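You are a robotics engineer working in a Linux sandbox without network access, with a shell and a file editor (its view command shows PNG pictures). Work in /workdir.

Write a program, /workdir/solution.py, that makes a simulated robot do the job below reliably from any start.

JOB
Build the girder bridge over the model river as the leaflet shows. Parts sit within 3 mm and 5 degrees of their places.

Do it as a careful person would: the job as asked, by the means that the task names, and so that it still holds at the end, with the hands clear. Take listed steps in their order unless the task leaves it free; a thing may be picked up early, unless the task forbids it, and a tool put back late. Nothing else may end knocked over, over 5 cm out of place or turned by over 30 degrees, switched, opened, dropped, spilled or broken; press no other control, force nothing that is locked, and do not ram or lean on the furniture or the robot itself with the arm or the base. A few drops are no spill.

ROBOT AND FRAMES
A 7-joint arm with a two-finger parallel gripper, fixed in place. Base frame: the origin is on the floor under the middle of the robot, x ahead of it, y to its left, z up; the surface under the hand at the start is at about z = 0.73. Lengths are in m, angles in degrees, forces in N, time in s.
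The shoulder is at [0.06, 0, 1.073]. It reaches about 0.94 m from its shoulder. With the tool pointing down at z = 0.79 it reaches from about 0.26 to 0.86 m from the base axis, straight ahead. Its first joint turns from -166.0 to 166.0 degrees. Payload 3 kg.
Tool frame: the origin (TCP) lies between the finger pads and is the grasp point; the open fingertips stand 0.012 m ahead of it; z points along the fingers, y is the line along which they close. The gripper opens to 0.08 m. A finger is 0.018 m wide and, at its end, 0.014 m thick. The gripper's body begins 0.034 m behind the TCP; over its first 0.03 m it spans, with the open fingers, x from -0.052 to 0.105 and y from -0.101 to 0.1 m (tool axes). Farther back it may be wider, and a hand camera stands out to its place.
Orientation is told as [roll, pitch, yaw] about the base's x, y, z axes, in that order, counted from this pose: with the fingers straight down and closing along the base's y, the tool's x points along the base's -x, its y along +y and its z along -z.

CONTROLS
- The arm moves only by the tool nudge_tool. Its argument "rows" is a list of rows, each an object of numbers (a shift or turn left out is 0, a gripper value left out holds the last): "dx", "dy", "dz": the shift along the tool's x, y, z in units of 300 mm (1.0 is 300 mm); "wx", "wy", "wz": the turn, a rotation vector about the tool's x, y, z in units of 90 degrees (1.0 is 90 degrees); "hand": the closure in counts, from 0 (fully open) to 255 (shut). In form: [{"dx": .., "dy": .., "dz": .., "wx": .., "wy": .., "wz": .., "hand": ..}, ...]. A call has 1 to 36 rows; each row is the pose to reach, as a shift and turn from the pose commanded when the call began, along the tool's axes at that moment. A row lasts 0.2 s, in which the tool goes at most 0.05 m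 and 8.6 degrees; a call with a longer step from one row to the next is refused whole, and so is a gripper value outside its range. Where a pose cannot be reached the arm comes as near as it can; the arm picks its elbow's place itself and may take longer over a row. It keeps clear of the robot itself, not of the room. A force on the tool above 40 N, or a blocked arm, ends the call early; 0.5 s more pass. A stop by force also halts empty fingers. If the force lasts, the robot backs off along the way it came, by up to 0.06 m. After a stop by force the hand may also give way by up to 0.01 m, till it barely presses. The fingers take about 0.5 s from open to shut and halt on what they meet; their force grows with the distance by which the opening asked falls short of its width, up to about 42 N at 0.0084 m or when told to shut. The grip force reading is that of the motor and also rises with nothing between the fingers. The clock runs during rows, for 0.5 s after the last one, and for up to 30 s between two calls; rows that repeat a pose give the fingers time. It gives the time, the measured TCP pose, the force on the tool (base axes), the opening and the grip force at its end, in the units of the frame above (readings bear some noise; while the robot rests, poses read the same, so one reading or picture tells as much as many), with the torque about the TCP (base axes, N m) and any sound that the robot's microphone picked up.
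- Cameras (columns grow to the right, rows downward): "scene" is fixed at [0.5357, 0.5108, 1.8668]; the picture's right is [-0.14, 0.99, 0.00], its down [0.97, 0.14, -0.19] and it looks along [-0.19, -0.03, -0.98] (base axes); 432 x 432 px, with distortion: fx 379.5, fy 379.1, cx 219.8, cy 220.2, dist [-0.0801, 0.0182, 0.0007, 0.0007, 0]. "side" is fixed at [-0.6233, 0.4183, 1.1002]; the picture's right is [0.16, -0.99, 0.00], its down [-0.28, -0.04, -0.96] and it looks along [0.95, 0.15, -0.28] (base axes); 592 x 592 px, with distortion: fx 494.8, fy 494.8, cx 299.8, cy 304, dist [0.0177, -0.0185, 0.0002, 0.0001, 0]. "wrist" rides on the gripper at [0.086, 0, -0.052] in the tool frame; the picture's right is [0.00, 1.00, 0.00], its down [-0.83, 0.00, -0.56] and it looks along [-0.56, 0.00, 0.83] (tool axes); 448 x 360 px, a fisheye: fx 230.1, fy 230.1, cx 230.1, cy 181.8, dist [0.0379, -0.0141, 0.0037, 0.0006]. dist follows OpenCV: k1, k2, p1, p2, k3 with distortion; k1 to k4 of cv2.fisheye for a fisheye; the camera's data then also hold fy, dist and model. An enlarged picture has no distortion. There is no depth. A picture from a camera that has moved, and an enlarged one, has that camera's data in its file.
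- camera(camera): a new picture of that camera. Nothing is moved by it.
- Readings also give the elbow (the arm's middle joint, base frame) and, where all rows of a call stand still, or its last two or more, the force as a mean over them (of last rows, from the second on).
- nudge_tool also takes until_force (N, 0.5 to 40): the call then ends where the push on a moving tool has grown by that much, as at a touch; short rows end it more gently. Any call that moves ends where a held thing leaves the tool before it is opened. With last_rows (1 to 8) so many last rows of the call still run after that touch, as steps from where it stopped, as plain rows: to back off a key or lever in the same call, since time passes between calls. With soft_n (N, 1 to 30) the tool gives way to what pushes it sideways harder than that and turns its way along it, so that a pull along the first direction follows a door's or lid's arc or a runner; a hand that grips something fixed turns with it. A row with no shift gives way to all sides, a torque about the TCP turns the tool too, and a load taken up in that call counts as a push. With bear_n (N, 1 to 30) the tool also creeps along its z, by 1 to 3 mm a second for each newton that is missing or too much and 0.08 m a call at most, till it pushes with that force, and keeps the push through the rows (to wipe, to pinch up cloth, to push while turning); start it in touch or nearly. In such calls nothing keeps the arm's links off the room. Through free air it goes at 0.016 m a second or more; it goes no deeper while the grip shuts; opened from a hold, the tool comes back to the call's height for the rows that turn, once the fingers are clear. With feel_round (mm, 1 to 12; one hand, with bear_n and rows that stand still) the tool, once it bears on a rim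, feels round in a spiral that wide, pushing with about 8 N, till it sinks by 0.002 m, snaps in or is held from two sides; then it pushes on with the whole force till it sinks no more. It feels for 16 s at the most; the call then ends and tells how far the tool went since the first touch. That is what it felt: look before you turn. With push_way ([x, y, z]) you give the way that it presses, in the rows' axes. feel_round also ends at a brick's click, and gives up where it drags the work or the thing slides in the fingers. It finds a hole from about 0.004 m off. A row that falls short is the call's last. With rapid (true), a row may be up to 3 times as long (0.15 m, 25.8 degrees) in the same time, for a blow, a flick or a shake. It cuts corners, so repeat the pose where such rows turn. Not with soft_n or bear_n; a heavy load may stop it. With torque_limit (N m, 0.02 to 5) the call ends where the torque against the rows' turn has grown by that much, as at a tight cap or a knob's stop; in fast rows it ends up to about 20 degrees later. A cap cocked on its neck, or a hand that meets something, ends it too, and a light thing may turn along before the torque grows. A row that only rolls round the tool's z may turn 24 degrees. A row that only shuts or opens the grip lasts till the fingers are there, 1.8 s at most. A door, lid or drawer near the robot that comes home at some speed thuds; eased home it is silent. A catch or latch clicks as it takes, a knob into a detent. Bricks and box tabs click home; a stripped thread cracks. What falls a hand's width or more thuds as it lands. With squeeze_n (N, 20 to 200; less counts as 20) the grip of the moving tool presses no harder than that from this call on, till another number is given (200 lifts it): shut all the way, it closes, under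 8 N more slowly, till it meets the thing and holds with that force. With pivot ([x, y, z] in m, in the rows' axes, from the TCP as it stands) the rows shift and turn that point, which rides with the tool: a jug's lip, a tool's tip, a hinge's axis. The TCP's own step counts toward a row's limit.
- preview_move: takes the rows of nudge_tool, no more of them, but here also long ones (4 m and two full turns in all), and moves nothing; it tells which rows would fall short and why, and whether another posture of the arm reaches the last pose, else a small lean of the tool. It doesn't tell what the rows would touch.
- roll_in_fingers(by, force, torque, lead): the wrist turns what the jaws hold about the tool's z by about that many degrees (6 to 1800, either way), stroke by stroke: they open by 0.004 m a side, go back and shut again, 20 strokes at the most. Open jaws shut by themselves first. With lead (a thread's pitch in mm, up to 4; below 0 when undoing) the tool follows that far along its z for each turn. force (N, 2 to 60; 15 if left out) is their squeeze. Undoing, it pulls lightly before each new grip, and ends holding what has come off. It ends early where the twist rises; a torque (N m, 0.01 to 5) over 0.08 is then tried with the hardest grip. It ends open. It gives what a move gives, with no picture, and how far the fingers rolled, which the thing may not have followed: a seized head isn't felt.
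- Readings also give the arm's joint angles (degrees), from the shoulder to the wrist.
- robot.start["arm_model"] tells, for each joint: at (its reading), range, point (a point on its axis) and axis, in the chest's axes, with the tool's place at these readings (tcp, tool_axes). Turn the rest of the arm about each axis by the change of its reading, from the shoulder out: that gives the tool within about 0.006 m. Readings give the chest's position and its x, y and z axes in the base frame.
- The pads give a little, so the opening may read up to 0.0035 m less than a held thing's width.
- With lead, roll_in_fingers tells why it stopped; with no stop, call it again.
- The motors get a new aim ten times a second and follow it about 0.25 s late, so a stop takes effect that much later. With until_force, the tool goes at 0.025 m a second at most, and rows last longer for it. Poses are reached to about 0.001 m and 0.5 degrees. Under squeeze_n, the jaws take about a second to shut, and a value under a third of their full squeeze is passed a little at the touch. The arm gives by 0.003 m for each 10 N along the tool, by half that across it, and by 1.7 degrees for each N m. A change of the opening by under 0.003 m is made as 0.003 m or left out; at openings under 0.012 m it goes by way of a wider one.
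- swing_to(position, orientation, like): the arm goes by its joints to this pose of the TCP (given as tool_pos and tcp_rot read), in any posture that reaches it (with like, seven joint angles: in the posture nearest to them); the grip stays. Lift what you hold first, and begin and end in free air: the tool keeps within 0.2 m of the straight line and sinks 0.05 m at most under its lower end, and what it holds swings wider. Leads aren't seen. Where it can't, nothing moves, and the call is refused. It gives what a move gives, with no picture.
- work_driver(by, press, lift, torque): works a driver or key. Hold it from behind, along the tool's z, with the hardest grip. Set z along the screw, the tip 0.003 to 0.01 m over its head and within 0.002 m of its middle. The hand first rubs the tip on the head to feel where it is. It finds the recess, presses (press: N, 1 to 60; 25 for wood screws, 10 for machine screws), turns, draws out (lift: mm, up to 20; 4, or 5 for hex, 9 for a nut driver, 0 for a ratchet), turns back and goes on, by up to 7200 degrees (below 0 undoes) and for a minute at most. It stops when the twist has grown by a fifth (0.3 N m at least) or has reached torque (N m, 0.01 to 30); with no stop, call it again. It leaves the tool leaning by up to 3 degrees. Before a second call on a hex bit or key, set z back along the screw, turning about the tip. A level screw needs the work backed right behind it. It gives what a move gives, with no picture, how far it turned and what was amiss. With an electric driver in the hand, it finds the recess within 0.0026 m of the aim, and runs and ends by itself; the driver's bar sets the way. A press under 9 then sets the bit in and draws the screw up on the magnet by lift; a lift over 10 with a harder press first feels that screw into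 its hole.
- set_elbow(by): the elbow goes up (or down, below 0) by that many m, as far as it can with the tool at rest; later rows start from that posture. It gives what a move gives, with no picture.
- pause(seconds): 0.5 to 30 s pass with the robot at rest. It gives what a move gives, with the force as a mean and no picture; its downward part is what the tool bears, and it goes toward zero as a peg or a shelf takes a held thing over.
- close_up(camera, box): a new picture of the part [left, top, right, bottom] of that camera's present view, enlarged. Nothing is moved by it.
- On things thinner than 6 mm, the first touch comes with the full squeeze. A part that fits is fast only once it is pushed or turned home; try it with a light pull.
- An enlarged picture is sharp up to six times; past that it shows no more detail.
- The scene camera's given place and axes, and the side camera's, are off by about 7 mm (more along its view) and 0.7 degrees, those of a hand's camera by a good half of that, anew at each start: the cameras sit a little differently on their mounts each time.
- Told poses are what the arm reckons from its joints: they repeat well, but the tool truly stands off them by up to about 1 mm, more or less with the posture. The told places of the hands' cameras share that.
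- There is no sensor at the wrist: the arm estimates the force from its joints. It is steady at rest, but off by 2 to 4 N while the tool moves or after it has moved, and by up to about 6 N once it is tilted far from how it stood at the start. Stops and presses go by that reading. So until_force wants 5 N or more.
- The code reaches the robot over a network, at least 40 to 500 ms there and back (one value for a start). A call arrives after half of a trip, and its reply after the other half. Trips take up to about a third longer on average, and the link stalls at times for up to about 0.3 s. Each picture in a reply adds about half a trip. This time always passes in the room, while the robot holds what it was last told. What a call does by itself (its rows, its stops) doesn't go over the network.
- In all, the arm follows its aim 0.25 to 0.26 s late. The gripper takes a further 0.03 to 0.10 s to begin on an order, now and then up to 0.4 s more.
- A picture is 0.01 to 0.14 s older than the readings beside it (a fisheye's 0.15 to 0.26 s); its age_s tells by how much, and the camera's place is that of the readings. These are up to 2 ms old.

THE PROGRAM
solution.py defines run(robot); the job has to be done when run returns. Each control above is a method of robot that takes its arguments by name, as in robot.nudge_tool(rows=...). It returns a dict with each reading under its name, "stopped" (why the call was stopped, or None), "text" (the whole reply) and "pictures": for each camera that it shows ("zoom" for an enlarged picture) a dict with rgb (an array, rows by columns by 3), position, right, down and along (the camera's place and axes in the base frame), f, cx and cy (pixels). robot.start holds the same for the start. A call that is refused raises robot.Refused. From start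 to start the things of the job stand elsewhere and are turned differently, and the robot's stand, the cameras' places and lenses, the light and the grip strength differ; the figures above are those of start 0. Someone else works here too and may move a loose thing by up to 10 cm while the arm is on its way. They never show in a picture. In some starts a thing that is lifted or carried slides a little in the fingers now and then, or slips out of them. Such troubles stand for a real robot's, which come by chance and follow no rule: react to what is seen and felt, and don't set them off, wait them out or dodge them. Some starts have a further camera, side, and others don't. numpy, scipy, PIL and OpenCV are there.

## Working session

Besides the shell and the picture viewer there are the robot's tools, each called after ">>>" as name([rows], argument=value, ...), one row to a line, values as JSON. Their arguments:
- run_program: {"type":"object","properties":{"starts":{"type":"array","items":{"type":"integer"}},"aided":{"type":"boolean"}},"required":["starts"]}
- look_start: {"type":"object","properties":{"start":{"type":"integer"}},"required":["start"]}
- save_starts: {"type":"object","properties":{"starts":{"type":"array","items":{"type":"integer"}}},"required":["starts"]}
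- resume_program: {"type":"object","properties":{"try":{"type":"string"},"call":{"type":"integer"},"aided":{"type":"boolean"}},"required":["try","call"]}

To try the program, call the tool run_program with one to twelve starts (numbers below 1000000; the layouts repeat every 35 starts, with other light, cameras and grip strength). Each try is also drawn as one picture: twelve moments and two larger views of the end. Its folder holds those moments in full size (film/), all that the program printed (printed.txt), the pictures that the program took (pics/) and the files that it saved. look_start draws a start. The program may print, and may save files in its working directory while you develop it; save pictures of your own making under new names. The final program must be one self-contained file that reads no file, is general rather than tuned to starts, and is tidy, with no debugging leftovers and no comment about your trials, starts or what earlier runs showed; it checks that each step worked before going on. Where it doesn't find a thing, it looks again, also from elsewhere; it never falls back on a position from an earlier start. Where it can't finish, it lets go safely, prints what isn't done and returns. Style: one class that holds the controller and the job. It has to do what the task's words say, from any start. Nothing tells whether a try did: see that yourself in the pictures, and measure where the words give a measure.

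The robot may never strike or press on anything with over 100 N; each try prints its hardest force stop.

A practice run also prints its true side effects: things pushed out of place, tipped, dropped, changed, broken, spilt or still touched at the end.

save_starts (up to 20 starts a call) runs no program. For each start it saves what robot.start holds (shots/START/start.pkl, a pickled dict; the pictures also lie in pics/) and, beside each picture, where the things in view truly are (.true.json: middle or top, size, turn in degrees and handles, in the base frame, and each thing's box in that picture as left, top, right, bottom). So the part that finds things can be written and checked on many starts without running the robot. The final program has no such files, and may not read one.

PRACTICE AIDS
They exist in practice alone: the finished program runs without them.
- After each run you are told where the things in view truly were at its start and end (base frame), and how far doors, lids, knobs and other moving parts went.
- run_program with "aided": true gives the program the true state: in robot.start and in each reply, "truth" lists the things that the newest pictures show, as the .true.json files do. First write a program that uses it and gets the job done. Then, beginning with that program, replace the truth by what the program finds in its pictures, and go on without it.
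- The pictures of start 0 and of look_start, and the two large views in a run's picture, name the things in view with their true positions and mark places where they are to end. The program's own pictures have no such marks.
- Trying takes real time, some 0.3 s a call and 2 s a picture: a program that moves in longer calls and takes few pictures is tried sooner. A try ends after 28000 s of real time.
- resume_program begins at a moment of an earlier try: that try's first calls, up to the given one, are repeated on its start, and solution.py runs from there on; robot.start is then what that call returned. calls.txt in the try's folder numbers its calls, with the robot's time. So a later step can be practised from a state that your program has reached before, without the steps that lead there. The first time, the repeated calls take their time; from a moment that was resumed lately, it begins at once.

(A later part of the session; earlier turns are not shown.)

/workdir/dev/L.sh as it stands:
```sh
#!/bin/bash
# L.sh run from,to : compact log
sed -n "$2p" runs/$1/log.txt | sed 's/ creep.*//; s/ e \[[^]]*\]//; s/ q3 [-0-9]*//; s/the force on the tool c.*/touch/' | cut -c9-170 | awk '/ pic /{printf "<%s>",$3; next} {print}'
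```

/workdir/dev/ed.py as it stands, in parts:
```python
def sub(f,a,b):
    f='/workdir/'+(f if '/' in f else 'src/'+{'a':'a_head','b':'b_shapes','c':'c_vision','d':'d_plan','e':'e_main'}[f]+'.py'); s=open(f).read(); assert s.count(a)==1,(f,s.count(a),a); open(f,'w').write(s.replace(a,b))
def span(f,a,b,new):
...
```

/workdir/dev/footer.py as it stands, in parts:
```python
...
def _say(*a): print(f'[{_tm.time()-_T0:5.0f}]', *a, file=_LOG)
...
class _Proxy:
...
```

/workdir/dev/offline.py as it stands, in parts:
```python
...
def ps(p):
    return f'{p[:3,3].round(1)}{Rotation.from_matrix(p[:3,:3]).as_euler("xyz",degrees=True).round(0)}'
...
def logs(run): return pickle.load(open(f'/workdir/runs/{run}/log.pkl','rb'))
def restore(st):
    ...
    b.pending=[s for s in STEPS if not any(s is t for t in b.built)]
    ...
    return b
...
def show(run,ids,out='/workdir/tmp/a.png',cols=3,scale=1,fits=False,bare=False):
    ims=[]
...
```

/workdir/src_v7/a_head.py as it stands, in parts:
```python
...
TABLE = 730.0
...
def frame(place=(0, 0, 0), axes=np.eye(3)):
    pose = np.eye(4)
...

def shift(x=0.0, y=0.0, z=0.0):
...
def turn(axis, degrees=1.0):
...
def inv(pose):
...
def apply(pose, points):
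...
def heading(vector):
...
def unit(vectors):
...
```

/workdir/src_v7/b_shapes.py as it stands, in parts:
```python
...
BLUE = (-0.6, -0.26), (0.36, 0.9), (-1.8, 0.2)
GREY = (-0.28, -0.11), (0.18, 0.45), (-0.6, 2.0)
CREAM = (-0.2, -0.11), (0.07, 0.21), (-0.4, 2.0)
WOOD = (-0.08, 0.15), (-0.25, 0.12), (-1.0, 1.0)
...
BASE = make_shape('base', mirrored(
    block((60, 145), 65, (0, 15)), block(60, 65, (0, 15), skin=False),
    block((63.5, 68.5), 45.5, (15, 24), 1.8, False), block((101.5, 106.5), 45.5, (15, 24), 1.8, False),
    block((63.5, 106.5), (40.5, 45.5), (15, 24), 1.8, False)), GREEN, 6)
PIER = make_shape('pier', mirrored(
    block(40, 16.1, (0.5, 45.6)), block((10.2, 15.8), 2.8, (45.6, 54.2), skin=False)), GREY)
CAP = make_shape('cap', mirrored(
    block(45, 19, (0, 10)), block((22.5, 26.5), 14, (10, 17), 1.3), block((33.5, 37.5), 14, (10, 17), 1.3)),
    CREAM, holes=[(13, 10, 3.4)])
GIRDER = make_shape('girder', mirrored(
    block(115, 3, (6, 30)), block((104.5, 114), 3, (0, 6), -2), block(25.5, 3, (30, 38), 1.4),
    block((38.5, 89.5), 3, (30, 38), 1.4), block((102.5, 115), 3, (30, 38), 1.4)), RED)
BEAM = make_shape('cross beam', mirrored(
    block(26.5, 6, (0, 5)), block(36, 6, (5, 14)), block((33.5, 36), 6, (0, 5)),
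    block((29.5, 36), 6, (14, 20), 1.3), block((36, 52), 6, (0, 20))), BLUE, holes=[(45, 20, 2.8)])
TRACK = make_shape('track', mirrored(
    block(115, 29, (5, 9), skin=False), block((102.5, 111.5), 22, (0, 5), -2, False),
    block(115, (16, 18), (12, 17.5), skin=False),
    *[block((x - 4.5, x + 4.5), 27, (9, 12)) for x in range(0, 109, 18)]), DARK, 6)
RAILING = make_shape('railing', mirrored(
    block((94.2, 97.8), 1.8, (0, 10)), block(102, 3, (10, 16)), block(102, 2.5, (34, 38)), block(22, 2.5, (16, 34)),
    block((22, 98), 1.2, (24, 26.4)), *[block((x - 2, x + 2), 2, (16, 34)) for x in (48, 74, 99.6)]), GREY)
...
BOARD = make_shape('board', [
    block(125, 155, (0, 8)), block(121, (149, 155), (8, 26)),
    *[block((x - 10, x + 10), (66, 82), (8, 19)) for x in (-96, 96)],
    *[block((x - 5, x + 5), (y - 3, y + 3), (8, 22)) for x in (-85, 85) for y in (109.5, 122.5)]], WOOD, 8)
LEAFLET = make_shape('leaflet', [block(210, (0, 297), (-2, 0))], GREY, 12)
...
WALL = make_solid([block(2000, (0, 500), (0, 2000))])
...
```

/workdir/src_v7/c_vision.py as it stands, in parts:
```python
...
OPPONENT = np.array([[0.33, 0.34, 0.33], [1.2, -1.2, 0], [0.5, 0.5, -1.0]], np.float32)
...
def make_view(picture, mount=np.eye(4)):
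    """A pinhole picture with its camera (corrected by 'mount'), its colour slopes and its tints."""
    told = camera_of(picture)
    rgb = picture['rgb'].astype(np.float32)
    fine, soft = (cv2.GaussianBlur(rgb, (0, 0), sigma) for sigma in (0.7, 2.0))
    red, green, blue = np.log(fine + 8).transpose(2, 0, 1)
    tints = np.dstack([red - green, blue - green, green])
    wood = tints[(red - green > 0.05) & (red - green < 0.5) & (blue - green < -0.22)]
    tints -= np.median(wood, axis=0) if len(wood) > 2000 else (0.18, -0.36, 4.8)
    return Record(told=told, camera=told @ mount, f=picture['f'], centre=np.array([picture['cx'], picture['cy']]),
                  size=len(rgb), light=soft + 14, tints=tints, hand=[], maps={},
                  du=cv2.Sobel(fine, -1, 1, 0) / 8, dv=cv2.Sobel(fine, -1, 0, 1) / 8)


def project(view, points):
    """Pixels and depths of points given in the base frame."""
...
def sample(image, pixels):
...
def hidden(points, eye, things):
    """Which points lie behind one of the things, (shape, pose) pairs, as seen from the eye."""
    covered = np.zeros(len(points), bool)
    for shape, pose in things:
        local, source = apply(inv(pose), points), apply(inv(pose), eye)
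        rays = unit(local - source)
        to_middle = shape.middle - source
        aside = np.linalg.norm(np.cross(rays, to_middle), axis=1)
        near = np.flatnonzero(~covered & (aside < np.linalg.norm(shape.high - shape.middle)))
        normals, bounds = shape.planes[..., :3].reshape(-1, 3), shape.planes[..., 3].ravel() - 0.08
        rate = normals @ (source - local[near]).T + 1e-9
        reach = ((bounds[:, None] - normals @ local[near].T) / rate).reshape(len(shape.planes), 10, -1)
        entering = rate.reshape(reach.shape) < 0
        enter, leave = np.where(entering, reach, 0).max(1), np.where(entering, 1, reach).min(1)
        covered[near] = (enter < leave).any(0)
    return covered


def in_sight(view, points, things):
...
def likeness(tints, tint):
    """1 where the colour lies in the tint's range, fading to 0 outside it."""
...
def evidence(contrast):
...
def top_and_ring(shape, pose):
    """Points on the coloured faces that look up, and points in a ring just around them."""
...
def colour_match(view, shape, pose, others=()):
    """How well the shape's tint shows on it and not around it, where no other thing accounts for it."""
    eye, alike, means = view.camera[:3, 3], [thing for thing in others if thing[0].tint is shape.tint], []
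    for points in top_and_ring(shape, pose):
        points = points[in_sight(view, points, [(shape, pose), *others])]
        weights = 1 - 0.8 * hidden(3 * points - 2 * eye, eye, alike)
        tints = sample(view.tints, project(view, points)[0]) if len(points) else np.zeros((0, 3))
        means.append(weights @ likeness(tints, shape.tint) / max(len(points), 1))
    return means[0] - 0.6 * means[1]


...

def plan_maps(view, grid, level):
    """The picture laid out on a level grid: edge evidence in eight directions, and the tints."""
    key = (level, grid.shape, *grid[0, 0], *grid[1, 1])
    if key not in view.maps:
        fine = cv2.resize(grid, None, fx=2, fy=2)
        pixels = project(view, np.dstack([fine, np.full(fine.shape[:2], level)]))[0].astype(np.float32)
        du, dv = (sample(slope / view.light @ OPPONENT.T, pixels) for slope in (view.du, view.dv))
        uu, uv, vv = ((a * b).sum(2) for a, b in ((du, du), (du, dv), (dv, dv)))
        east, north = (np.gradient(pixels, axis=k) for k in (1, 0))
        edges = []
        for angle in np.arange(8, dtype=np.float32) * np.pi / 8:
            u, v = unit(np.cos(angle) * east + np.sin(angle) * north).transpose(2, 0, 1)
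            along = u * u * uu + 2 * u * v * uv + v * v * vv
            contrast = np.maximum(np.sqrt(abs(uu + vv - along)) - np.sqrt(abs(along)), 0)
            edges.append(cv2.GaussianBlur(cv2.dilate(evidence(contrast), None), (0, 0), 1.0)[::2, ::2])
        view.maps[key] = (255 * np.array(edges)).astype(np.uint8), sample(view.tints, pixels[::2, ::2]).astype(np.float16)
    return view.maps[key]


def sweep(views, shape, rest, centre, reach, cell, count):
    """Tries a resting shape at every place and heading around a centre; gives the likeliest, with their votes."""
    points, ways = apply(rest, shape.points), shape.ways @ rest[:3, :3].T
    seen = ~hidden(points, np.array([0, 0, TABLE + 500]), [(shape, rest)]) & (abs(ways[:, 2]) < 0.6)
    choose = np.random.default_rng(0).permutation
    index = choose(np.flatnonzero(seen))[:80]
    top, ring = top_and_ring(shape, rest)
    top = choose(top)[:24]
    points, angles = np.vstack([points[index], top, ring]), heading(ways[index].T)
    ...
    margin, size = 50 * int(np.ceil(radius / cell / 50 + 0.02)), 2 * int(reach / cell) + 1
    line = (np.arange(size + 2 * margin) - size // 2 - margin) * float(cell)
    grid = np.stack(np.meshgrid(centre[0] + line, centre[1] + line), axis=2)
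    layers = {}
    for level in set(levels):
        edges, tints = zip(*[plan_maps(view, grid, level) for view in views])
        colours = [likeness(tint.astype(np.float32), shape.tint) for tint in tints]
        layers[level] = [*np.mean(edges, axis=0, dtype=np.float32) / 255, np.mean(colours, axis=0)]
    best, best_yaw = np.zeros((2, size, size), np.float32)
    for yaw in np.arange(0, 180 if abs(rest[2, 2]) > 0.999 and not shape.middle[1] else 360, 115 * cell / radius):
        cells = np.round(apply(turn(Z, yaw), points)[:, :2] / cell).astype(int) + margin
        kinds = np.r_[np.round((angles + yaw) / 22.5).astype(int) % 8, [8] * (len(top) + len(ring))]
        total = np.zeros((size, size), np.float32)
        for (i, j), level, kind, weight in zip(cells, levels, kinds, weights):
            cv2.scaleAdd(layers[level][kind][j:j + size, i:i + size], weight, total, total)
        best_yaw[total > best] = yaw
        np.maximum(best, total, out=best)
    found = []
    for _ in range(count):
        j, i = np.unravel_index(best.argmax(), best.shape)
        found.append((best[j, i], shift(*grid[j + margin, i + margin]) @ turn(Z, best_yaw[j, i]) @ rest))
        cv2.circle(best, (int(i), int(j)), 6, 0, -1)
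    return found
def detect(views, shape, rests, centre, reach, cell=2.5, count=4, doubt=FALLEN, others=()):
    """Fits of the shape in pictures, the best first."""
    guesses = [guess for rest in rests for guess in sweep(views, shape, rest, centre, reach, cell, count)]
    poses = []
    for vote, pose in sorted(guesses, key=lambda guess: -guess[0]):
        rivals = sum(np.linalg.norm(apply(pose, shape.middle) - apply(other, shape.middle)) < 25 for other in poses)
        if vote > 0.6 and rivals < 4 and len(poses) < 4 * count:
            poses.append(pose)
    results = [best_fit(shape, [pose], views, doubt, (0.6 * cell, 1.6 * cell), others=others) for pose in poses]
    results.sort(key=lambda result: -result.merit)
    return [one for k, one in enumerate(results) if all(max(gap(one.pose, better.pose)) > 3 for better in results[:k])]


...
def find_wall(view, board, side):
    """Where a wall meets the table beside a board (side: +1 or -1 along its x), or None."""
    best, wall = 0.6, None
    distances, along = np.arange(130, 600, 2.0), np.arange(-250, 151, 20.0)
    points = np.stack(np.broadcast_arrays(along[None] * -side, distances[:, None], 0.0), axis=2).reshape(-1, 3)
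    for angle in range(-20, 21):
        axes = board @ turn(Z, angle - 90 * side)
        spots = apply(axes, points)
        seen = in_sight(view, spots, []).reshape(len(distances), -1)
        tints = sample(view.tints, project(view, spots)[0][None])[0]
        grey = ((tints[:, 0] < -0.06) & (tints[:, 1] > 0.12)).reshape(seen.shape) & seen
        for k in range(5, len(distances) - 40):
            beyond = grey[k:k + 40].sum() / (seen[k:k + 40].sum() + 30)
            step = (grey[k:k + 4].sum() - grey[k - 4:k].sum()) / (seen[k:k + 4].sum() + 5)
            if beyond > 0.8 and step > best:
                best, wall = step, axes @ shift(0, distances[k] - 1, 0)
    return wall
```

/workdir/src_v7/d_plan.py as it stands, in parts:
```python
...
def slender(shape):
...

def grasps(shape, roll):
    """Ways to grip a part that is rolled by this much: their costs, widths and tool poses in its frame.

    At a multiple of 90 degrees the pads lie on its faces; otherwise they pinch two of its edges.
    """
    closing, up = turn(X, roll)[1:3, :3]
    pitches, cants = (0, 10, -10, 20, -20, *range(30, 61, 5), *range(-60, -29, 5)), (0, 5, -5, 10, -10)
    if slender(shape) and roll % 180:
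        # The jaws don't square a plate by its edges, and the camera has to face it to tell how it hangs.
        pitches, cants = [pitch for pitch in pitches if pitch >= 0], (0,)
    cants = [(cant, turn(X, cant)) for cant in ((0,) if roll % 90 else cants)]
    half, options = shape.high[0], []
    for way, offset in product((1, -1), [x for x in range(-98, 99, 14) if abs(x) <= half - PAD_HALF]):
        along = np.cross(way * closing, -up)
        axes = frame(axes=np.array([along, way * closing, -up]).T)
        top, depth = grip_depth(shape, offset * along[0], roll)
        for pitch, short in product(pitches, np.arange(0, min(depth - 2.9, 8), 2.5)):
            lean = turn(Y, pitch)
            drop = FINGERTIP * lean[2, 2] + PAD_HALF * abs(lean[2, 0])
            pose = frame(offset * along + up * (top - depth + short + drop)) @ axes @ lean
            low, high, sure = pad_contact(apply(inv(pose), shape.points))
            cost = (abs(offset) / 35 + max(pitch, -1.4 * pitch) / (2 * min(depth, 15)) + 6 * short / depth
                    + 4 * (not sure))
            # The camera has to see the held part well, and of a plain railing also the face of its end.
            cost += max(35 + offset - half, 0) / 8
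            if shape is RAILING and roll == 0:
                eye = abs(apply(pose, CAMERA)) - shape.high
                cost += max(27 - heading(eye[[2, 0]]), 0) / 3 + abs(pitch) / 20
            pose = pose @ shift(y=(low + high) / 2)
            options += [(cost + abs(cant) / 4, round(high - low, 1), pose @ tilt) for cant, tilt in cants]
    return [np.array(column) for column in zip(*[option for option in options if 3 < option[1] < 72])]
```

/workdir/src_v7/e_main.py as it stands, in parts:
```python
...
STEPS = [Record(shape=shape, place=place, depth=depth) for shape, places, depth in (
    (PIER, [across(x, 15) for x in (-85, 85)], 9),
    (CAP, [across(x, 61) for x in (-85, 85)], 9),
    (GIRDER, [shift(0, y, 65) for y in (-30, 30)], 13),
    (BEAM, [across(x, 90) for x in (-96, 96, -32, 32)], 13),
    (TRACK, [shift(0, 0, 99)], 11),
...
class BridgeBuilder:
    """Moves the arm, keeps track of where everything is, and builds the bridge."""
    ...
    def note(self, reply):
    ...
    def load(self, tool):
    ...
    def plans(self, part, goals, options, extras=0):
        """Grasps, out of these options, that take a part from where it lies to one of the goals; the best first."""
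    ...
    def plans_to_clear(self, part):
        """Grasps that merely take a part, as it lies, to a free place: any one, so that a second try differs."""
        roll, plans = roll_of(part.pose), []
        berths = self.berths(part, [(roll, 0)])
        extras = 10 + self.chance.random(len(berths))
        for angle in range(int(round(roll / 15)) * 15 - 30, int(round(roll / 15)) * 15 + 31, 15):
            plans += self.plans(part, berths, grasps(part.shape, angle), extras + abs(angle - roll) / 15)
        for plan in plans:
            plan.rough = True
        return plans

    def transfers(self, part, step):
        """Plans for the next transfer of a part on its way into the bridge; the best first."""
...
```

```bash
cd /workdir && python - <<'E'
import sys; sys.path.insert(0,'dev')
from ed import *
sub('c',"best, wall = 0.6, None","best, wall = 0.45, None")
sub('c',"grey = ((tints[:, 0] < -0.06) & (tints[:, 1] > 0.12)).reshape(seen.shape) & seen","grey = (tints[:, 1] > 0.09).reshape(seen.shape) & seen")
sub('b',"GREY = (-0.28, -0.11)","GREY = (-0.34, -0.11)")
sub('b',"CREAM = (-0.2, -0.11)","CREAM = (-0.3, -0.11)")
sub('c',"light=soft + 14, tints=tints, hand=[], maps={},","light=soft + 14, tints=tints, hand=[],")
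sub('c','''    eye, alike, means = view.camera[:3, 3], [thing for thing in others if thing[0].tint is shape.tint], []
    for points in top_and_ring(shape, pose):
        points = points[in_sight(view, points, [(shape, pose), *others])]
        weights = 1 - 0.8 * hidden(3 * points - 2 * eye, eye, alike)
        tints = sample(view.tints, project(view, points)[0]) if len(points) else np.zeros((0, 3))
        means.append(weights @ likeness(tints, shape.tint) / max(len(points), 1))
    return means[0] - 0.6 * means[1]
''','''    eye, alike, total = view.camera[:3, 3], [thing for thing in others if thing[0].tint is shape.tint], 0
    for points, sign in zip(top_and_ring(shape, pose), (1, -0.6)):
        points = points[in_sight(view, points, [(shape, pose), *others])]
        if len(points):
            pixels = project(view, points)[0]
            # Wood in a glare looks as pale as the palest parts.
            glare = (sample(view.light, pixels)[:, 1] > 260) & (sign < 0)
            weights = 1 - 0.8 * (glare | hidden(3 * points - 2 * eye, eye, alike))
            total += sign * np.mean(weights * likeness(sample(view.tints, pixels), shape.tint))
    return total
''')
sub('c','''        near = np.flatnonzero(~covered & (aside < np.linalg.norm(shape.high - shape.middle)))
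        normals, bounds = shape.planes[..., :3].reshape(-1, 3), shape.planes[..., 3].ravel() - 0.08
        rate = normals @ (source - local[near]).T + 1e-9
        reach = ((bounds[:, None] - normals @ local[near].T) / rate).reshape(len(shape.planes), 10, -1)
        entering = rate.reshape(reach.shape) < 0
        enter, leave = np.where(entering, reach, 0).max(1), np.where(entering, 1, reach).min(1)
        covered[near] = (enter < leave).any(0)
''','''        near = np.flatnonzero(~covered & (aside < np.linalg.norm(shape.high - shape.middle)))
        normals, bounds = shape.planes[..., :3].reshape(-1, 3), shape.planes[..., 3].ravel() - 0.08
        for some in np.array_split(near, len(near) * len(bounds) // 100000 + 1):
            rate = normals @ (source - local[some]).T + 1e-9
            reach = ((bounds[:, None] - normals @ local[some].T) / rate).reshape(len(shape.planes), 10, len(some))
            entering = rate.reshape(reach.shape) < 0
            enter, leave = np.where(entering, reach, 0).max(1), np.where(entering, 1, reach).min(1)
            covered[some] = (enter < leave).any(0)
''')
span('c','def plan_maps','def sweep','''def plan_maps(view, grid, level):
    """The picture laid out on a level grid: edge evidence in eight directions, and the tints."""
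    fine = cv2.resize(grid, None, fx=2, fy=2)
    pixels = project(view, np.dstack([fine, np.full(fine.shape[:2], level)]))[0].astype(np.float32)
    du, dv = (sample(slope / view.light @ OPPONENT.T, pixels) for slope in (view.du, view.dv))
    uu, uv, vv = ((a * b).sum(2) for a, b in ((du, du), (du, dv), (dv, dv)))
    east, north = (np.gradient(pixels, axis=k) for k in (1, 0))
    edges = []
    for angle in np.arange(8, dtype=np.float32) * np.pi / 8:
        u, v = unit(np.cos(angle) * east + np.sin(angle) * north).transpose(2, 0, 1)
        along = u * u * uu + 2 * u * v * uv + v * v * vv
        contrast = np.maximum(np.sqrt(abs(uu + vv - along)) - np.sqrt(abs(along)), 0)
        edges.append(cv2.GaussianBlur(cv2.dilate(evidence(contrast), None), (0, 0), 1.0)[::2, ::2].copy())
    return edges, sample(view.tints, pixels[::2, ::2])


''')
span('c','def sweep','    best, best_yaw','''def sweep(shape, rest, grid, margin, layers_at, count):
    """Tries a resting shape at every heading and every inner place of a grid; gives the likeliest, with their votes."""
    points, ways = apply(rest, shape.points), shape.ways @ rest[:3, :3].T
    seen = ~hidden(points, np.array([0, 0, TABLE + 500]), [(shape, rest)]) & (abs(ways[:, 2]) < 0.6)
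    choose = np.random.default_rng(0).permutation
    index = choose(np.flatnonzero(seen))[:80]
    top, ring = top_and_ring(shape, rest)
    top = choose(top)[:24]
    points, angles = np.vstack([points[index], top, ring]), heading(ways[index].T)
    weights = np.r_[[1 / len(index)] * len(index), [0.8 / max(len(top), 1)] * len(top), [-0.4 / len(ring)] * len(ring)]
    cell, size = grid[0, 1, 0] - grid[0, 0, 0], len(grid) - 2 * margin
    layers = [layers_at(level) for level in np.round(points[:, 2] / (4 * cell)) * 4 * cell]
    radius = np.linalg.norm(points[:, :2], axis=1).max()
''')
sub('c','''        for (i, j), level, kind, weight in zip(cells, levels, kinds, weights):
            cv2.scaleAdd(layers[level][kind][j''','''        for (i, j), layer, kind, weight in zip(cells, layers, kinds, weights):
            cv2.scaleAdd(layer[kind][j''')
sub('c','''    guesses = [guess for rest in rests for guess in sweep(views, shape, rest, centre, reach, cell, count)]
''','''    radius = max(np.linalg.norm(apply(rest, shape.vertices)[..., :2], axis=2).max() for rest in rests)
    margin = int((radius + 12) / cell) + 2
    line = np.arange(-int(reach / cell) - margin, int(reach / cell) + margin + 1) * float(cell)
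    grid = np.stack(np.meshgrid(centre[0] + line, centre[1] + line), axis=2)

    @cache
    def layers_at(level):
        edges, tints = zip(*[plan_maps(view, grid, level) for view in views])
        return [*np.mean(edges, axis=0), np.mean([likeness(tint, shape.tint) for tint in tints], axis=0)]

    guesses = [guess for rest in rests for guess in sweep(shape, rest, grid, margin, layers_at, count)]
''')
E
cat dev/ed.py; sed -n '/^def sweep/,/^def polish/p' src/c_vision.py; time python tmp/mem.py;  python dev/surv.py 029_start351 028_start342 027_start314
```

```text
def sub(f,a,b):
    f='/workdir/'+(f if '/' in f else 'src/'+{'a':'a_head','b':'b_shapes','c':'c_vision','d':'d_plan','e':'e_main'}[f]+'.py'); s=open(f).read(); assert s.count(a)==1,(f,s.count(a),a); open(f,'w').write(s.replace(a,b))
def span(f,a,b,new):
    f='/workdir/'+(f if '/' in f else 'src/'+{'a':'a_head','b':'b_shapes','c':'c_vision','d':'d_plan','e':'e_main'}[f]+'.py'); s=open(f).read(); i=s.index(a); j=s.index(b,i+1) if b else len(s); open(f,'w').write(s[:i]+new+s[j:])
def sweep(shape, rest, grid, margin, layers_at, count):
    """Tries a resting shape at every heading and every inner place of a grid; gives the likeliest, with their votes."""
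    points, ways = apply(rest, shape.points), shape.ways @ rest[:3, :3].T
    seen = ~hidden(points, np.array([0, 0, TABLE + 500]), [(shape, rest)]) & (abs(ways[:, 2]) < 0.6)
    choose = np.random.default_rng(0).permutation
    index = choose(np.flatnonzero(seen))[:80]
    top, ring = top_and_ring(shape, rest)
    top = choose(top)[:24]
    points, angles = np.vstack([points[index], top, ring]), heading(ways[index].T)
    weights = np.r_[[1 / len(index)] * len(index), [0.8 / max(len(top), 1)] * len(top), [-0.4 / len(ring)] * len(ring)]
    cell, size = grid[0, 1, 0] - grid[0, 0, 0], len(grid) - 2 * margin
    layers = [layers_at(level) for level in np.round(points[:, 2] / (4 * cell)) * 4 * cell]
    radius = np.linalg.norm(points[:, :2], axis=1).max()
    best, best_yaw = np.zeros((2, size, size), np.float32)
    for yaw in np.arange(0, 180 if abs(rest[2, 2]) > 0.999 and not shape.middle[1] else 360, 115 * cell / radius):
        cells = np.round(apply(turn(Z, yaw), points)[:, :2] / cell).astype(int) + margin
        kinds = np.r_[np.round((angles + yaw) / 22.5).astype(int) % 8, [8] * (len(top) + len(ring))]
        total = np.zeros((size, size), np.float32)
        for (i, j), layer, kind, weight in zip(cells, layers, kinds, weights):
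            cv2.scaleAdd(layer[kind][j:j + size, i:i + size], weight, total, total)
        best_yaw[total > best] = yaw
        np.maximum(best, total, out=best)
    found = []
    for _ in range(count):
        j, i = np.unravel_index(best.argmax(), best.shape)
        found.append((best[j, i], shift(*grid[j + margin, i + margin]) @ turn(Z, best_yaw[j, i]) @ rest))
        cv2.circle(best, (int(i), int(j)), 6, 0, -1)
    return found


def detect(views, shape, rests, centre, reach, cell=2.5, count=4, doubt=FALLEN, others=()):
    """Fits of the shape in pictures, the best first."""
    radius = max(np.linalg.norm(apply(rest, shape.vertices)[..., :2], axis=2).max() for rest in rests)
    margin = int((radius + 12) / cell) + 2
    line = np.arange(-int(reach / cell) - margin, int(reach / cell) + margin + 1) * float(cell)
    grid = np.stack(np.meshgrid(centre[0] + line, centre[1] + line), axis=2)

    @cache
    def layers_at(level):
        edges, tints = zip(*[plan_maps(view, grid, level) for view in views])
        return [*np.mean(edges, axis=0), np.mean([likeness(tint, shape.tint) for tint in tints], axis=0)]

    guesses = [guess for rest in rests for guess in sweep(shape, rest, grid, margin, layers_at, count)]
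    poses = []
    for vote, pose in sorted(guesses, key=lambda guess: -guess[0]):
        rivals = sum(np.linalg.norm(apply(pose, shape.middle) - apply(other, shape.middle)) < 25 for other in poses)
        if vote > 0.6 and rivals < 4 and len(poses) < 4 * count:
            poses.append(pose)
    results = [best_fit(shape, [pose], views, doubt, (0.6 * cell, 1.6 * cell), others=others) for pose in poses]
    results.sort(key=lambda result: -result.merit)
    return [one for k, one in enumerate(results) if all(max(gap(one.pose, better.pose)) > 3 for better in results[:k])]


def polish(found, views, others):
np peak 27 now 27
cv2 peak 42 now 42
scipy peak 76 now 77
module peak 88 now 88
log peak 113 now 113
scene peak 201 now 149
overview peak 211 now 163
views peak 211 now 202
stock peak 257 now 223
stock peak 257 now 223
del peak 257 now 159
2.4898629188537598
check_base peak 257 now 163
perched peak 257 now 163
029_start351 13 13  20s
028_start342 13 13  19s
027_start314 13 13 pier:8/t90 21s
real	0m46.063s
user	0m45.964s
sys	0m0.775s
```

```bash
cd /workdir && R=$(ls runs | grep -E '^02[0-9]' | awk -F'start' '!s[$2]++' | tr '\n' ' '); (OMP_NUM_THREADS=1 OPENBLAS_NUM_THREADS=1 python dev/surv.py $R > tmp/surv_new.txt 2>&1 &) ; grep -n '==\|!!\|??' runs/029_start354/log.txt | sed -n 1,60p | cut -c1-150
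```

```text
42:[  712] == complete pier 0
72:[  817] == complete pier 1
84:[  856] !! go the pier has slipped from the fingers []
85:[  856] == recover 1
87:[  858] == rescan 1
93:[  893] == complete pier 1
102:[  934] !! pick the fingers met something beside the pier []
103:[  934] == recover 1
106:[  941] == rescan 1
111:[  974] == complete pier 1
153:[ 1113] == complete cap 2
188:[ 1213] == complete cap 3
217:[ 1307] == complete girder 4
230:[ 1360] !! go the girder has slipped from the fingers []
231:[ 1360] == recover 4
233:[ 1365] == rescan 4
239:[ 1420] == complete girder 4
268:[ 1556] == complete girder 5
269:[ 1570] !! approach there is no way to grip the girder []
270:[ 1570] == recover 5
273:[ 1595] == rescan 5
278:[ 1616] == complete girder 5
279:[ 1635] !! approach there is no way to grip the girder []
280:[ 1635] == recover 5
283:[ 1668] == rescan 5
288:[ 1687] == complete girder 5
289:[ 1699] !! approach there is no way to grip the girder []
290:[ 1699] == recover 5
293:[ 1725] == rescan 5
299:[ 1752] == rescan 5
305:[ 1821] == rescan 5
310:[ 1922] == complete girder 5
311:[ 1946] !! approach there is no way to grip the girder []
312:[ 1946] == recover 5
315:[ 1988] == rescan 5
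320:[ 2010] == complete girder 5
321:[ 2023] !! approach there is no way to grip the girder []
322:[ 2023] == recover 5
325:[ 2051] == rescan 5
330:[ 2075] == complete girder 5
331:[ 2093] !! approach there is no way to grip the girder []
343:    self.recover(thorough=troubles.count(len(self.built)) % 3 == 0)
```

```bash
cd /workdir && dev/L.sh 029_start354 217,278 | cut -c1-190; dev/L.sh 029_start354 93,110 | cut -c1-190
```

```text
== complete girder 4
  plan 0.42 grasp [0 0 30][180 0 0] open 20.0 direct
  #173 nudge 24 [] t=314.2 [707.8 249.2 840.5] [-28.9, 0.0, 130.8] F [3 -5 2] w 20.0 q [40 21 112 -4 4 -113] 
  #174 nudge 2 [] t=315.5 [707.6 248.9 843.6] [-28.9, 0.0, 130.1] F [2 -4 0] w 20.0 q [39 21 113 -4 4 -113] 
<49>  #176 nudge 8 [] t=318.6 [738.2 275.5 824.1] [-1.2, -0.1, 130.7] F [2 -3 -2] w 20.0 q [50 8 81 -8 49 -105] 
<50>  locate girder 1.0 [0.6 -1.2 -1.1 -0.9 0.5 0] [739.2 274.5 738][0.1 0.4 -49.5] m=0.68/0.38 n=927
  #178 nudge 2 [] t=320.7 [738.5 274.9 813.6] [-0.1, -0.1, 130.1] F [2 -2 0] w 20.0 q [52 8 79 -8 50 -104] 
  #179 nudge 5 ['until'] t=323.4 [738.3 274.8 767.3] [0.0, -0.1, 130.7] F [3 -1 1] w 20.0 q [57 8 77 -9 47 -104] 
  #180 nudge 2 ['squee'] t=325.2 [738.2 274.7 767.4] [0.0, -0.1, 130.6] F [3 0 1] w 6.1 q [57 8 77 -9 47 -104] 
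  #181 nudge 4 [] t=326.8 [738.8 274.6 789.3] [0.0, -0.2, 130.6] F [2 -4 -1] w 6.1 q [54 8 78 -8 48 -104] 
  #182 nudge 14 [] t=328.4 [697.6 293.6 840.7] [0.2, 0.4, 120.8] F [3 -3 -1] w 0.0 q [43 7 90 -7 48 -92] stopped in row 4: the held thing left the tool; the comma
!! go the girder has slipped from the fingers []
== recover 4
  #183 nudge 4 [] t=330.1 [697.3 293.7 912.2] [0.2, 0.3, 120.9] F [2 -3 -1] w 0.0 q [37 9 89 -7 54 -92] 
== rescan 4
  #185 nudge 17 [] t=335.3 [661 277 993.8] [0.1, -1.0, 24.7] F [2 -3 0] w 80.0 q [23 -5 99 3 57 -2] 
<51>  #188 nudge 18 [] t=340.6 [664 343.9 990.4] [0.1, 21.3, 124.5] F [2 -2 1] w 80.0 q [30 3 89 -25 64 -78] 
<52>  loose girder [738.1 275.3 767.2][135.8 0.5 -49.4] 0.49
== complete girder 4
  plan 0.58 grasp [0 0 31.4][180 10 0] open 20.0 direct
  #192 nudge 23 [] t=378.1 [237.6 720.3 844.8] [-28.6, -9.9, 129.8] F [3 -3 0] w 20.3 q [43 3 98 -46 14 -12] 
<53>  #194 nudge 8 [] t=381.0 [266.8 748.3 825.3] [0.0, -10.3, 129.3] F [2 -3 -2] w 20.3 q [61 29 69 -21 50 -48] 
<54>  locate girder 1.0 [1 1.8 -1.9 0.2 0 0] [263 756 738.1][0.4 0.2 -50.5] m=0.70/0.38 n=885
  #196 nudge 2 [] t=383.1 [266.9 750 813.6] [0.0, -10.3, 129.3] F [1 -2 2] w 20.3 q [62 29 68 -21 50 -48] 
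  #197 nudge 5 ['until'] t=385.7 [262.8 756.9 770] [-0.1, -9.8, 129.8] F [2 -1 0] w 20.3 q [68 27 62 -22 49 -49] 
  #198 nudge 2 ['squee'] t=387.1 [263 756.8 770.2] [-0.2, -9.8, 129.9] F [5 -2 0] w 5.5 q [68 27 62 -22 49 -49] 
  #199 nudge 4 [] t=388.8 [262.8 756.8 791.9] [-0.1, -9.8, 129.8] F [2 -3 0] w 5.5 q [66 28 64 -22 50 -49] 
  #200 nudge 18 [] t=393.2 [477.8 399 867.4] [-0.1, -9.7, 73.2] F [2 -4 -1] w 5.5 q [22 21 128 -7 24 -27] 
<55>  hold [0.4 0 -0.3 0.5 -0.4 0.4] m=0.58/0.15 n=428
  base [-0.8 -1.8 0.2 0.1 -0.2 0.2] m=0.64
  #202 nudge 3 ['until'] t=396.5 [479.9 397.8 844.7] [0.5, -9.9, 73.2] F [2 -4 0] w 5.5 q [25 21 127 -7 22 -27] 
<56>  hold [0 0 0 0.1 -0.1 0] m=0.59/0.16 n=430
  base [-0.4 0 -0.1 0 0 0] m=0.66
  #204 nudge 2 [] t=398.9 [480.7 398.2 843.2] [0.8, -9.1, 73.6] F [3 -3 1] w 5.5 q [25 21 126 -8 23 -28] 
  #205 nudge 2 ['until'] t=400.3 [479.5 397.1 828.5] [0.6, -9.8, 73.6] F [1 -3 0] w 5.5 q [27 20 127 -8 20 -27] 
  #206 nudge 2 [] t=401.6 [479.6 397 828.6] [0.6, -9.8, 73.6] F [1 -3 0] w 25.5 q [27 20 127 -8 20 -27] 
  #207 nudge 5 [] t=403.4 [477.8 388.3 882.3] [0.6, -9.8, 73.6] F [4 -1 1] w 25.5 q [19 24 129 -4 26 -30] 
<57>  #210 nudge 8 [] t=406.7 [515.2 373.4 902] [28.8, -9.8, 73.5] F [1 -2 0] w 25.5 q [30 32 109 14 58 -52] 
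  #211 set_e 0 ['by'] t=408.1 [515.2 373.9 902.4] [28.8, -9.8, 73.5] F [0 -1 0] w 25.5 q [27 18 108 22 60 -57] 
<58>  base [0.5 0 0.1 0 0 0.1] m=0.61
  misfit girder 0.18 [-0.4 0.2 0.2 0.5 0.2 0.1] [479.8 396.6 796.6][0.6 0 73.3] m=0.65/0.32 n=872
== complete girder 5
!! approach there is no way to grip the girder []
== recover 5
  #213 nudge 2 [] t=425.5 [515.2 373.8 902.1] [28.7, -9.8, 73.5] F [0 -1 0] w 32.5 q [27 18 109 22 60 -57] 
  #214 nudge 2 [] t=427.0 [527.3 371.4 926.9] [28.7, -9.7, 73.6] F [3 -2 -2] w 32.5 q [26 18 106 22 64 -56] 
== rescan 5
  #216 nudge 13 [] t=431.3 [700.4 260.8 994.2] [0.1, -1.0, 22.3] F [2 -2 0] w 79.8 q [28 -1 90 1 60 0] 
<59>  #219 nudge 18 [] t=436.8 [705.9 328.3 990.4] [-0.1, 21.1, 121.9] F [2 -3 3] w 79.8 q [36 8 79 -28 68 -78] 
<60>== complete girder 5
== complete pier 1
  plan 0.15 grasp [0 0 37.6][180 0 180] open 46.2 direct
  #75 nudge 11 [] t=137.9 [136.1 707.9 852] [-28.1, 0.3, 141.1] F [3 -3 1] w 46.1 q [39 8 102 -53 24 -13] 
<22>  #77 nudge 8 [] t=140.9 [161.7 740.2 831.1] [-0.2, -0.2, 141.3] F [3 -2 -1] w 46.1 q [56 26 73 -25 56 -47] 
<23>  locate pier 1.0 [-0.7 -0.1 -0.5 0.3 -0.5 0.1] [163.1 738.8 738.8][0.2 -0.5 141.3] m=0.69/0.39 n=390
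  #79 nudge 2 [] t=142.9 [162.4 739.1 821.5] [0.1, 0.1, 141.4] F [5 -3 -2] w 46.1 q [57 25 73 -26 56 -47] 
  #80 nudge 5 ['until'] t=145.7 [162.6 738.7 781.4] [0.2, 0.2, 141.4] F [3 -3 1] w 46.1 q [61 24 71 -27 53 -47] stopped in row 5: touch
!! pick the fingers met something beside the pier []
== recover 1
  #81 nudge 2 [] t=147.1 [162.5 739.1 781.2] [0.0, 0.0, 141.0] F [1 -3 0] w 53.1 q [61 24 72 -27 53 -47] 
  #82 nudge 7 [] t=149.4 [162.4 738.9 911.4] [0.0, 0.0, 141.0] F [4 -4 -1] w 53.1 q [49 28 73 -23 63 -48] 
== rescan 1
  #84 nudge 12 [] t=153.5 [155.8 699.4 995] [-0.1, -1.3, 82.2] F [2 -2 1] w 80.0 q [33 21 86 -13 63 7] 
<24>  #87 nudge 18 [] t=158.8 [101 738.5 990.3] [0.5, 21.0, -177.8] F [1 -3 1] w 80.0 q [43 28 72 -41 75 -74] 
<25>
```

```bash
cd /workdir && python -c "
import sys; sys.path.insert(0,'dev')
from offline import *
show('029_start354',[51,52,59,60],cols=2,scale=1.5)
P,_=logs('029_start354')
print([t for t in P[60]['truth'] if 'girder' in t['name'] or 'rail' in t['name']])
b=restore(P[60]['state'])
for p in b.loose: print(p.shape.name,ps(p.pose),ps(inv(b.boards[1])@p.pose))
"
```

```text
[{'name': 'plate girder', 'centre': [0.48, 0.398, 0.815], 'size': [0.23, 0.006, 0.038], 'yaw': -106.0, 'tilt': 0, 'foot_top_z': [0.796, 0.834]}, {'name': 'bridge railing', 'centre': [0.231, 0.731, 0.758], 'size': [0.204, 0.006, 0.038], 'yaw': -50.0, 'tilt': 0, 'foot_top_z': [0.739, 0.777]}, {'name': 'plate girder', 'centre': [0.728, 0.267, 0.752], 'size': [0.23, 0.006, 0.038], 'yaw': -49.0, 'tilt': 133, 'foot_top_z': [0.737, 0.767]}, {'name': 'bridge railing', 'centre': [0.706, 0.248, 0.758], 'size': [0.204, 0.006, 0.038], 'yaw': -49.0, 'tilt': 0, 'foot_top_z': [0.739, 0.777]}]
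cross beam [194.3 602.5 739. ][-1.  1. -8.] [-603.1  -84.8    9.4][-1.  1. 41.]
cross beam [196.1 462.3 731.4][-1.  0.  9.] [-495.5 -174.7    1.9][-1.  0. 58.]
cross beam [492.2 171.1 737. ][  -1.    0. -137.] [ -81.7 -139.2    7.4][ -1.   0. -87.]
track [656.9 205.3 738.2][ -0.   1. -49.] [-0.5  8.1  8.4][-0.  1. -0.]
girder [738.2 275.8 765.6][135.   0. -49.] [ -1.2 115.8  35.7][135.   0.   0.]
cross beam [553.3 161.8 738.7][   1.   -0. -140.] [-34.9 -98.9   9. ][  1.  -0. -90.]
railing [706.1 247.8 739.6][ -0.   0. -49.] [-0.9 73.1  9.6][-0.  0.  0.]
railing [228.5 728.9 740.3][ -1.   1. -50.] [-676.9   23.4   10.5][-1.  1. -1.]
```

View /workdir/tmp/a.png

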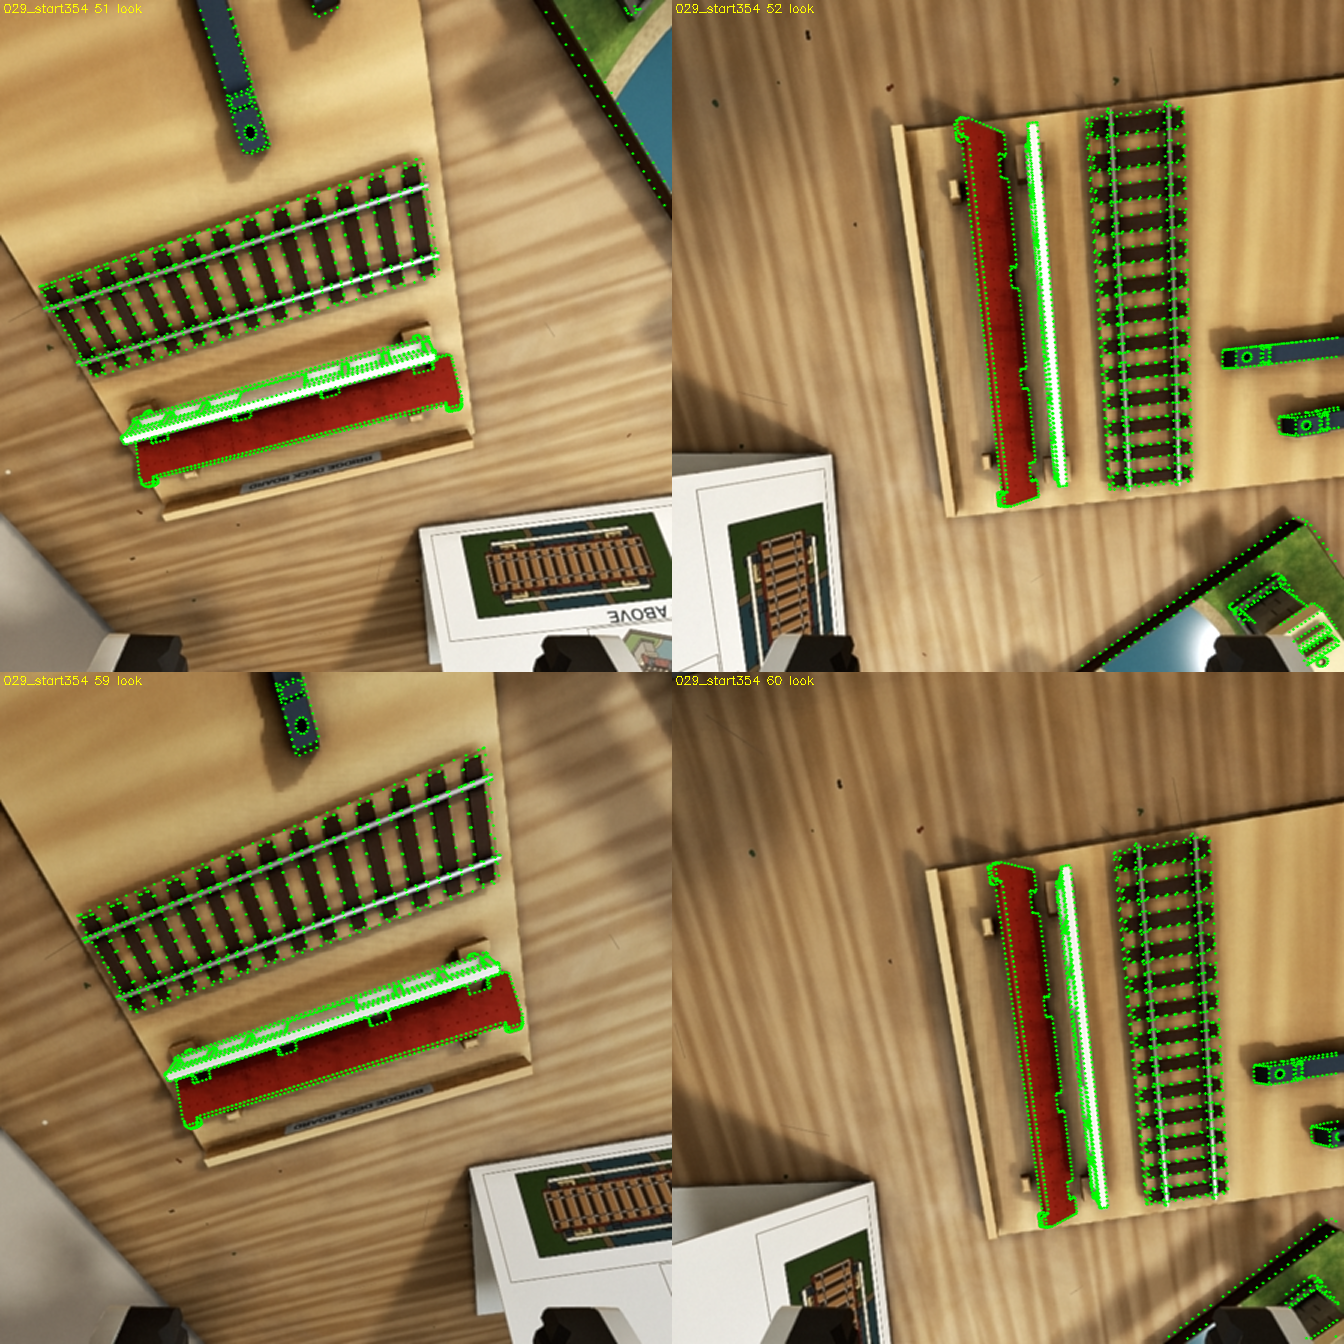

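```bash
cd /workdir && cat tmp/surv_new.txt; python - <<'E'
import sys; sys.path.insert(0,'dev')
from ed import *
sub('d','''def grasps(shape, roll):
    """Ways to grip a part that is rolled by this much: their costs, widths and tool poses in its frame.

    At a multiple of 90 degrees the pads lie on its faces; otherwise they pinch two of its edges.
    """''','''def grasps(shape, roll, slant=0):
    """Ways to grip a part that is rolled by this much: their costs, widths and tool poses in its frame.

    At a multiple of 90 degrees the pads lie on its faces; otherwise they pinch two of its edges.
    A plate that leans by a further 'slant' is pinched by its top, and rises as the jaws close.
    """''')
sub('d','''    cants = [(cant, turn(X, cant)) for cant in ((0,) if roll % 90 else cants)]
''','''    cants = [(cant, turn(X, cant)) for cant in ((0,) if roll % 90 or slant else cants)]
    slanted = turn(X, -slant)
''')
sub('d','''            pose = pose @ shift(y=(low + high) / 2)
            options += [(cost + abs(cant) / 4, round(high - low, 1), pose @ tilt) for cant, tilt in cants]
''','''            pivot = frame(up * (top - (depth - short) / 2))
            pose = pivot @ slanted @ inv(pivot) @ pose @ shift(y=(low + high) / 2)
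            width = (high - low + (depth - short) * abs(slanted[1, 2])) / slanted[1, 1]
            options += [(cost + abs(cant) / 4, round(width, 1), pose @ tilt) for cant, tilt in cants]
''')
sub('e','''            plans += self.plans(part, berths, grasps(part.shape, angle), extras + abs(angle - roll) / 15)
''','''            plans += self.plans(part, berths, grasps(part.shape, angle), extras + abs(angle - roll) / 15)
            slant = (angle + 90) % 180 - 90
            if slender(part.shape) and 0 < abs(slant) <= 60:
                options = grasps(part.shape, angle - slant, slant)
                plans += self.plans(part, berths, options, extras + (abs(angle - roll) + abs(slant)) / 15)
''')
E
cat > tmp/t1.py <<'E'
import sys; sys.path.insert(0,'/workdir/dev')
from offline import *
P,_=logs('029_start354'); b=restore(P[60]['state'])
g=[p for p in b.loose if p.shape is GIRDER][0]; t=time.time()
for p in b.transfers(g,b.pending[0])[:8]: print(round(p.cost,1),p.rough,p.width,p.opening,ps(inv(b.boards[1])@g.pose@p.grasp),ps(p.goal))
print(time.time()-t)
E
python tmp/t1.py
```

```text
021_start126 13 13 pier:8/t90 19s
021_start136 13 13 beam:4/t90 19s
021_start140 13 13  19s
021_start167 13 13 pier:9/t90 18s
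021_start174 13 13  20s
15.6 True 15.6 22.6 [ -1.2 108.   32.7][164. -19.   5.] [143.4 576.9 767.2][135.   0. -20.]
15.6 True 15.6 22.6 [ -1.2 108.   32.7][164. -19.   5.] [107.4 620.6 767.3][135.   0. -80.]
15.6 True 15.6 22.6 [ -1.2 107.7  31.8][165.  -9.   3.] [143.4 576.9 767.2][135.   0. -20.]
15.7 True 15.6 22.6 [ -1.2 107.7  31.8][165.  -9.   3.] [107.4 620.6 767.3][135.   0. -80.]
15.8 True 15.6 22.6 [-15.2 107.7  31.8][165.  -9.   3.] [143.4 576.9 767.2][135.   0. -20.]
15.8 True 17.0 24.0 [-15.2 106.5  29.7][165.  -9.   3.] [143.4 576.9 767.2][135.   0. -20.]
15.8 True 17.0 24.0 [ -1.2 106.5  29.7][165.  -9.   3.] [143.4 576.9 767.2][135.   0. -20.]
15.8 True 15.6 22.6 [-15.2 107.7  31.8][165.  -9.   3.] [107.4 620.6 767.3][135.   0. -80.]
19.03426957130432
```

```bash
cd /workdir && ls dev; cat dev/mk.sh; cat dev/drops2.py; sed -n 205,216p runs/029_start354/calls.txt | cut -c1-100
```

```text
L.sh
drops.py
drops2.py
ed.py
err.py
exp_hold.py
explib.py
flip.py
footer.py
hist.py
light.py
m.py
mc.py
meas.py
mk.sh
ms.py
offline.py
slides.py
sum.py
surv.py
sway.py
tints.py
tr.py
truth.py
vis.py
walls.py
#!/bin/bash
# mk.sh [final|extra-file]
cd /workdir
if [ "$1" = final ]; then cat src/*.py > solution.py; else cat src/*.py dev/footer.py $1 > solution.py; fi
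python -m py_compile solution.py && wc -l solution.py

# ======== practice: deliberate drops of girders and railings ========
_rng = np.random.default_rng(int(1e4 * abs(_tm.time() % 10)))
_DROPPED = set(); _TR = []
_go = BridgeBuilder.go
def _drop_go(b, poses, opening=None):
    names = [_sys._getframe(k).f_code.co_name for k in range(1, 5)]
    n = len(b.built)
    if b.held and slender(b.held.shape) and 'travel' in names and 'build_in' in names and n not in _DROPPED:
        _DROPPED.add(n)
        k = int(_rng.integers(1, int(0.55 * len(poses)) + 2)); name = b.held.shape.name
        pre = poses[:max(k - 6, 0)]
        if pre: b.follow(pre)
        seq = poses[len(pre):k + 2]; rows = rows_of(b.tool, seq); rows[max(len(rows) - 3, 0)]['hand'] = 255 * (1 - (b.opening + 10) / 80)
        b.held = None; b.note(b.robot.nudge_tool(rows=rows)); b.focus = b.tool
        _say('** DROP', name, k, len(poses)); raise RuntimeError(f'drop {name}')
    return _go(b, poses, opening)
BridgeBuilder.go = _drop_go
205 400.3 s nudge_tool
206 401.6 s nudge_tool
207 403.4 s nudge_tool
208 403.8 s close_up
209 404.3 s preview_move
210 406.7 s nudge_tool
211 408.1 s set_elbow
212 408.4 s close_up
213 425.5 s nudge_tool
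214 427.0 s nudge_tool
215 427.4 s preview_move
216 431.3 s nudge_tool
```

```bash
cd /workdir && cat > dev/resume.py <<'E'
"""resume.py RUN PIC : writes dev/res.py, a harness that goes on from the state logged at that picture"""
import sys,pickle,base64,json,numpy as np
run,i=sys.argv[1],int(sys.argv[2]); P=pickle.load(open(f'/workdir/runs/{run}/log.pkl','rb'))[0]
st=P[i]['state']; s=pickle.load(open(f'/workdir/shots/{run.split("start")[1]}/start.pkl','rb'))
s={k:v for k,v in s.items() if k not in('truth','text')}
s['pictures']={k:dict(v,rgb=v['rgb'].shape) for k,v in s['pictures'].items()}
print('call',P[i]['call'],P[i]['where'],'built',len(st['built']))
open('/workdir/dev/res.py','w').write(f'''
import base64 as _b64
_ST, _START = _pk.loads(_b64.b64decode({base64.b64encode(pickle.dumps((st,s)))!r}))
for _p in _START['pictures'].values(): _p['rgb'] = np.zeros(_p['rgb'], 'u1')
def run(robot):
    p = _Proxy(robot); p.start = _START; b = p.b = BridgeBuilder(p); b.note(robot.start); p.C = b.tool.copy(); st = _ST
    SH = {{s.name: s for s in (BASE, PIER, CAP, GIRDER, BEAM, TRACK, RAILING, BOARD, LEAFLET)}}; SH['wall'] = WALL
    b.base = st['base']; b.boards = st['boards']; b.mount = st['mount']; b.focus = b.tool
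    b.loose = [Record(shape=SH[n], pose=q, score=.6, merit=.2) for n, q in st['loose']]
    b.built = [s for s in STEPS if any(n == s.shape.name and np.allclose(q, s.place) for n, q in st['built'])]
    b.pending = [s for s in STEPS if not any(s is t for t in b.built)][:{int(sys.argv[3]) if sys.argv[3:] else 99}]
    b.room_things += [(SH[n], q) for n, q in st['room']]
    b.survey = lambda: None
    if {bool(sys.argv[3:])}: del STEPS[len(b.built) + len(b.pending):]
    try: b.run()
    except Exception: _say(_tb.format_exc()); print(_tb.format_exc()[-600:])
    finally: _pk.dump((_PICS, []), open('log.pkl', 'wb')); _say('end')
''')
E
cat tmp/surv_new.txt | tail -n +6
```

```text
022_start175 13 13 girder:4/t0 19s
022_start189 13 13  18s
```

>>> save_starts(starts=[354])

```text
shots/354: start.pkl, pics/000_scene.true.json, pics/000_wrist.true.json, pics/000_side.true.json
```

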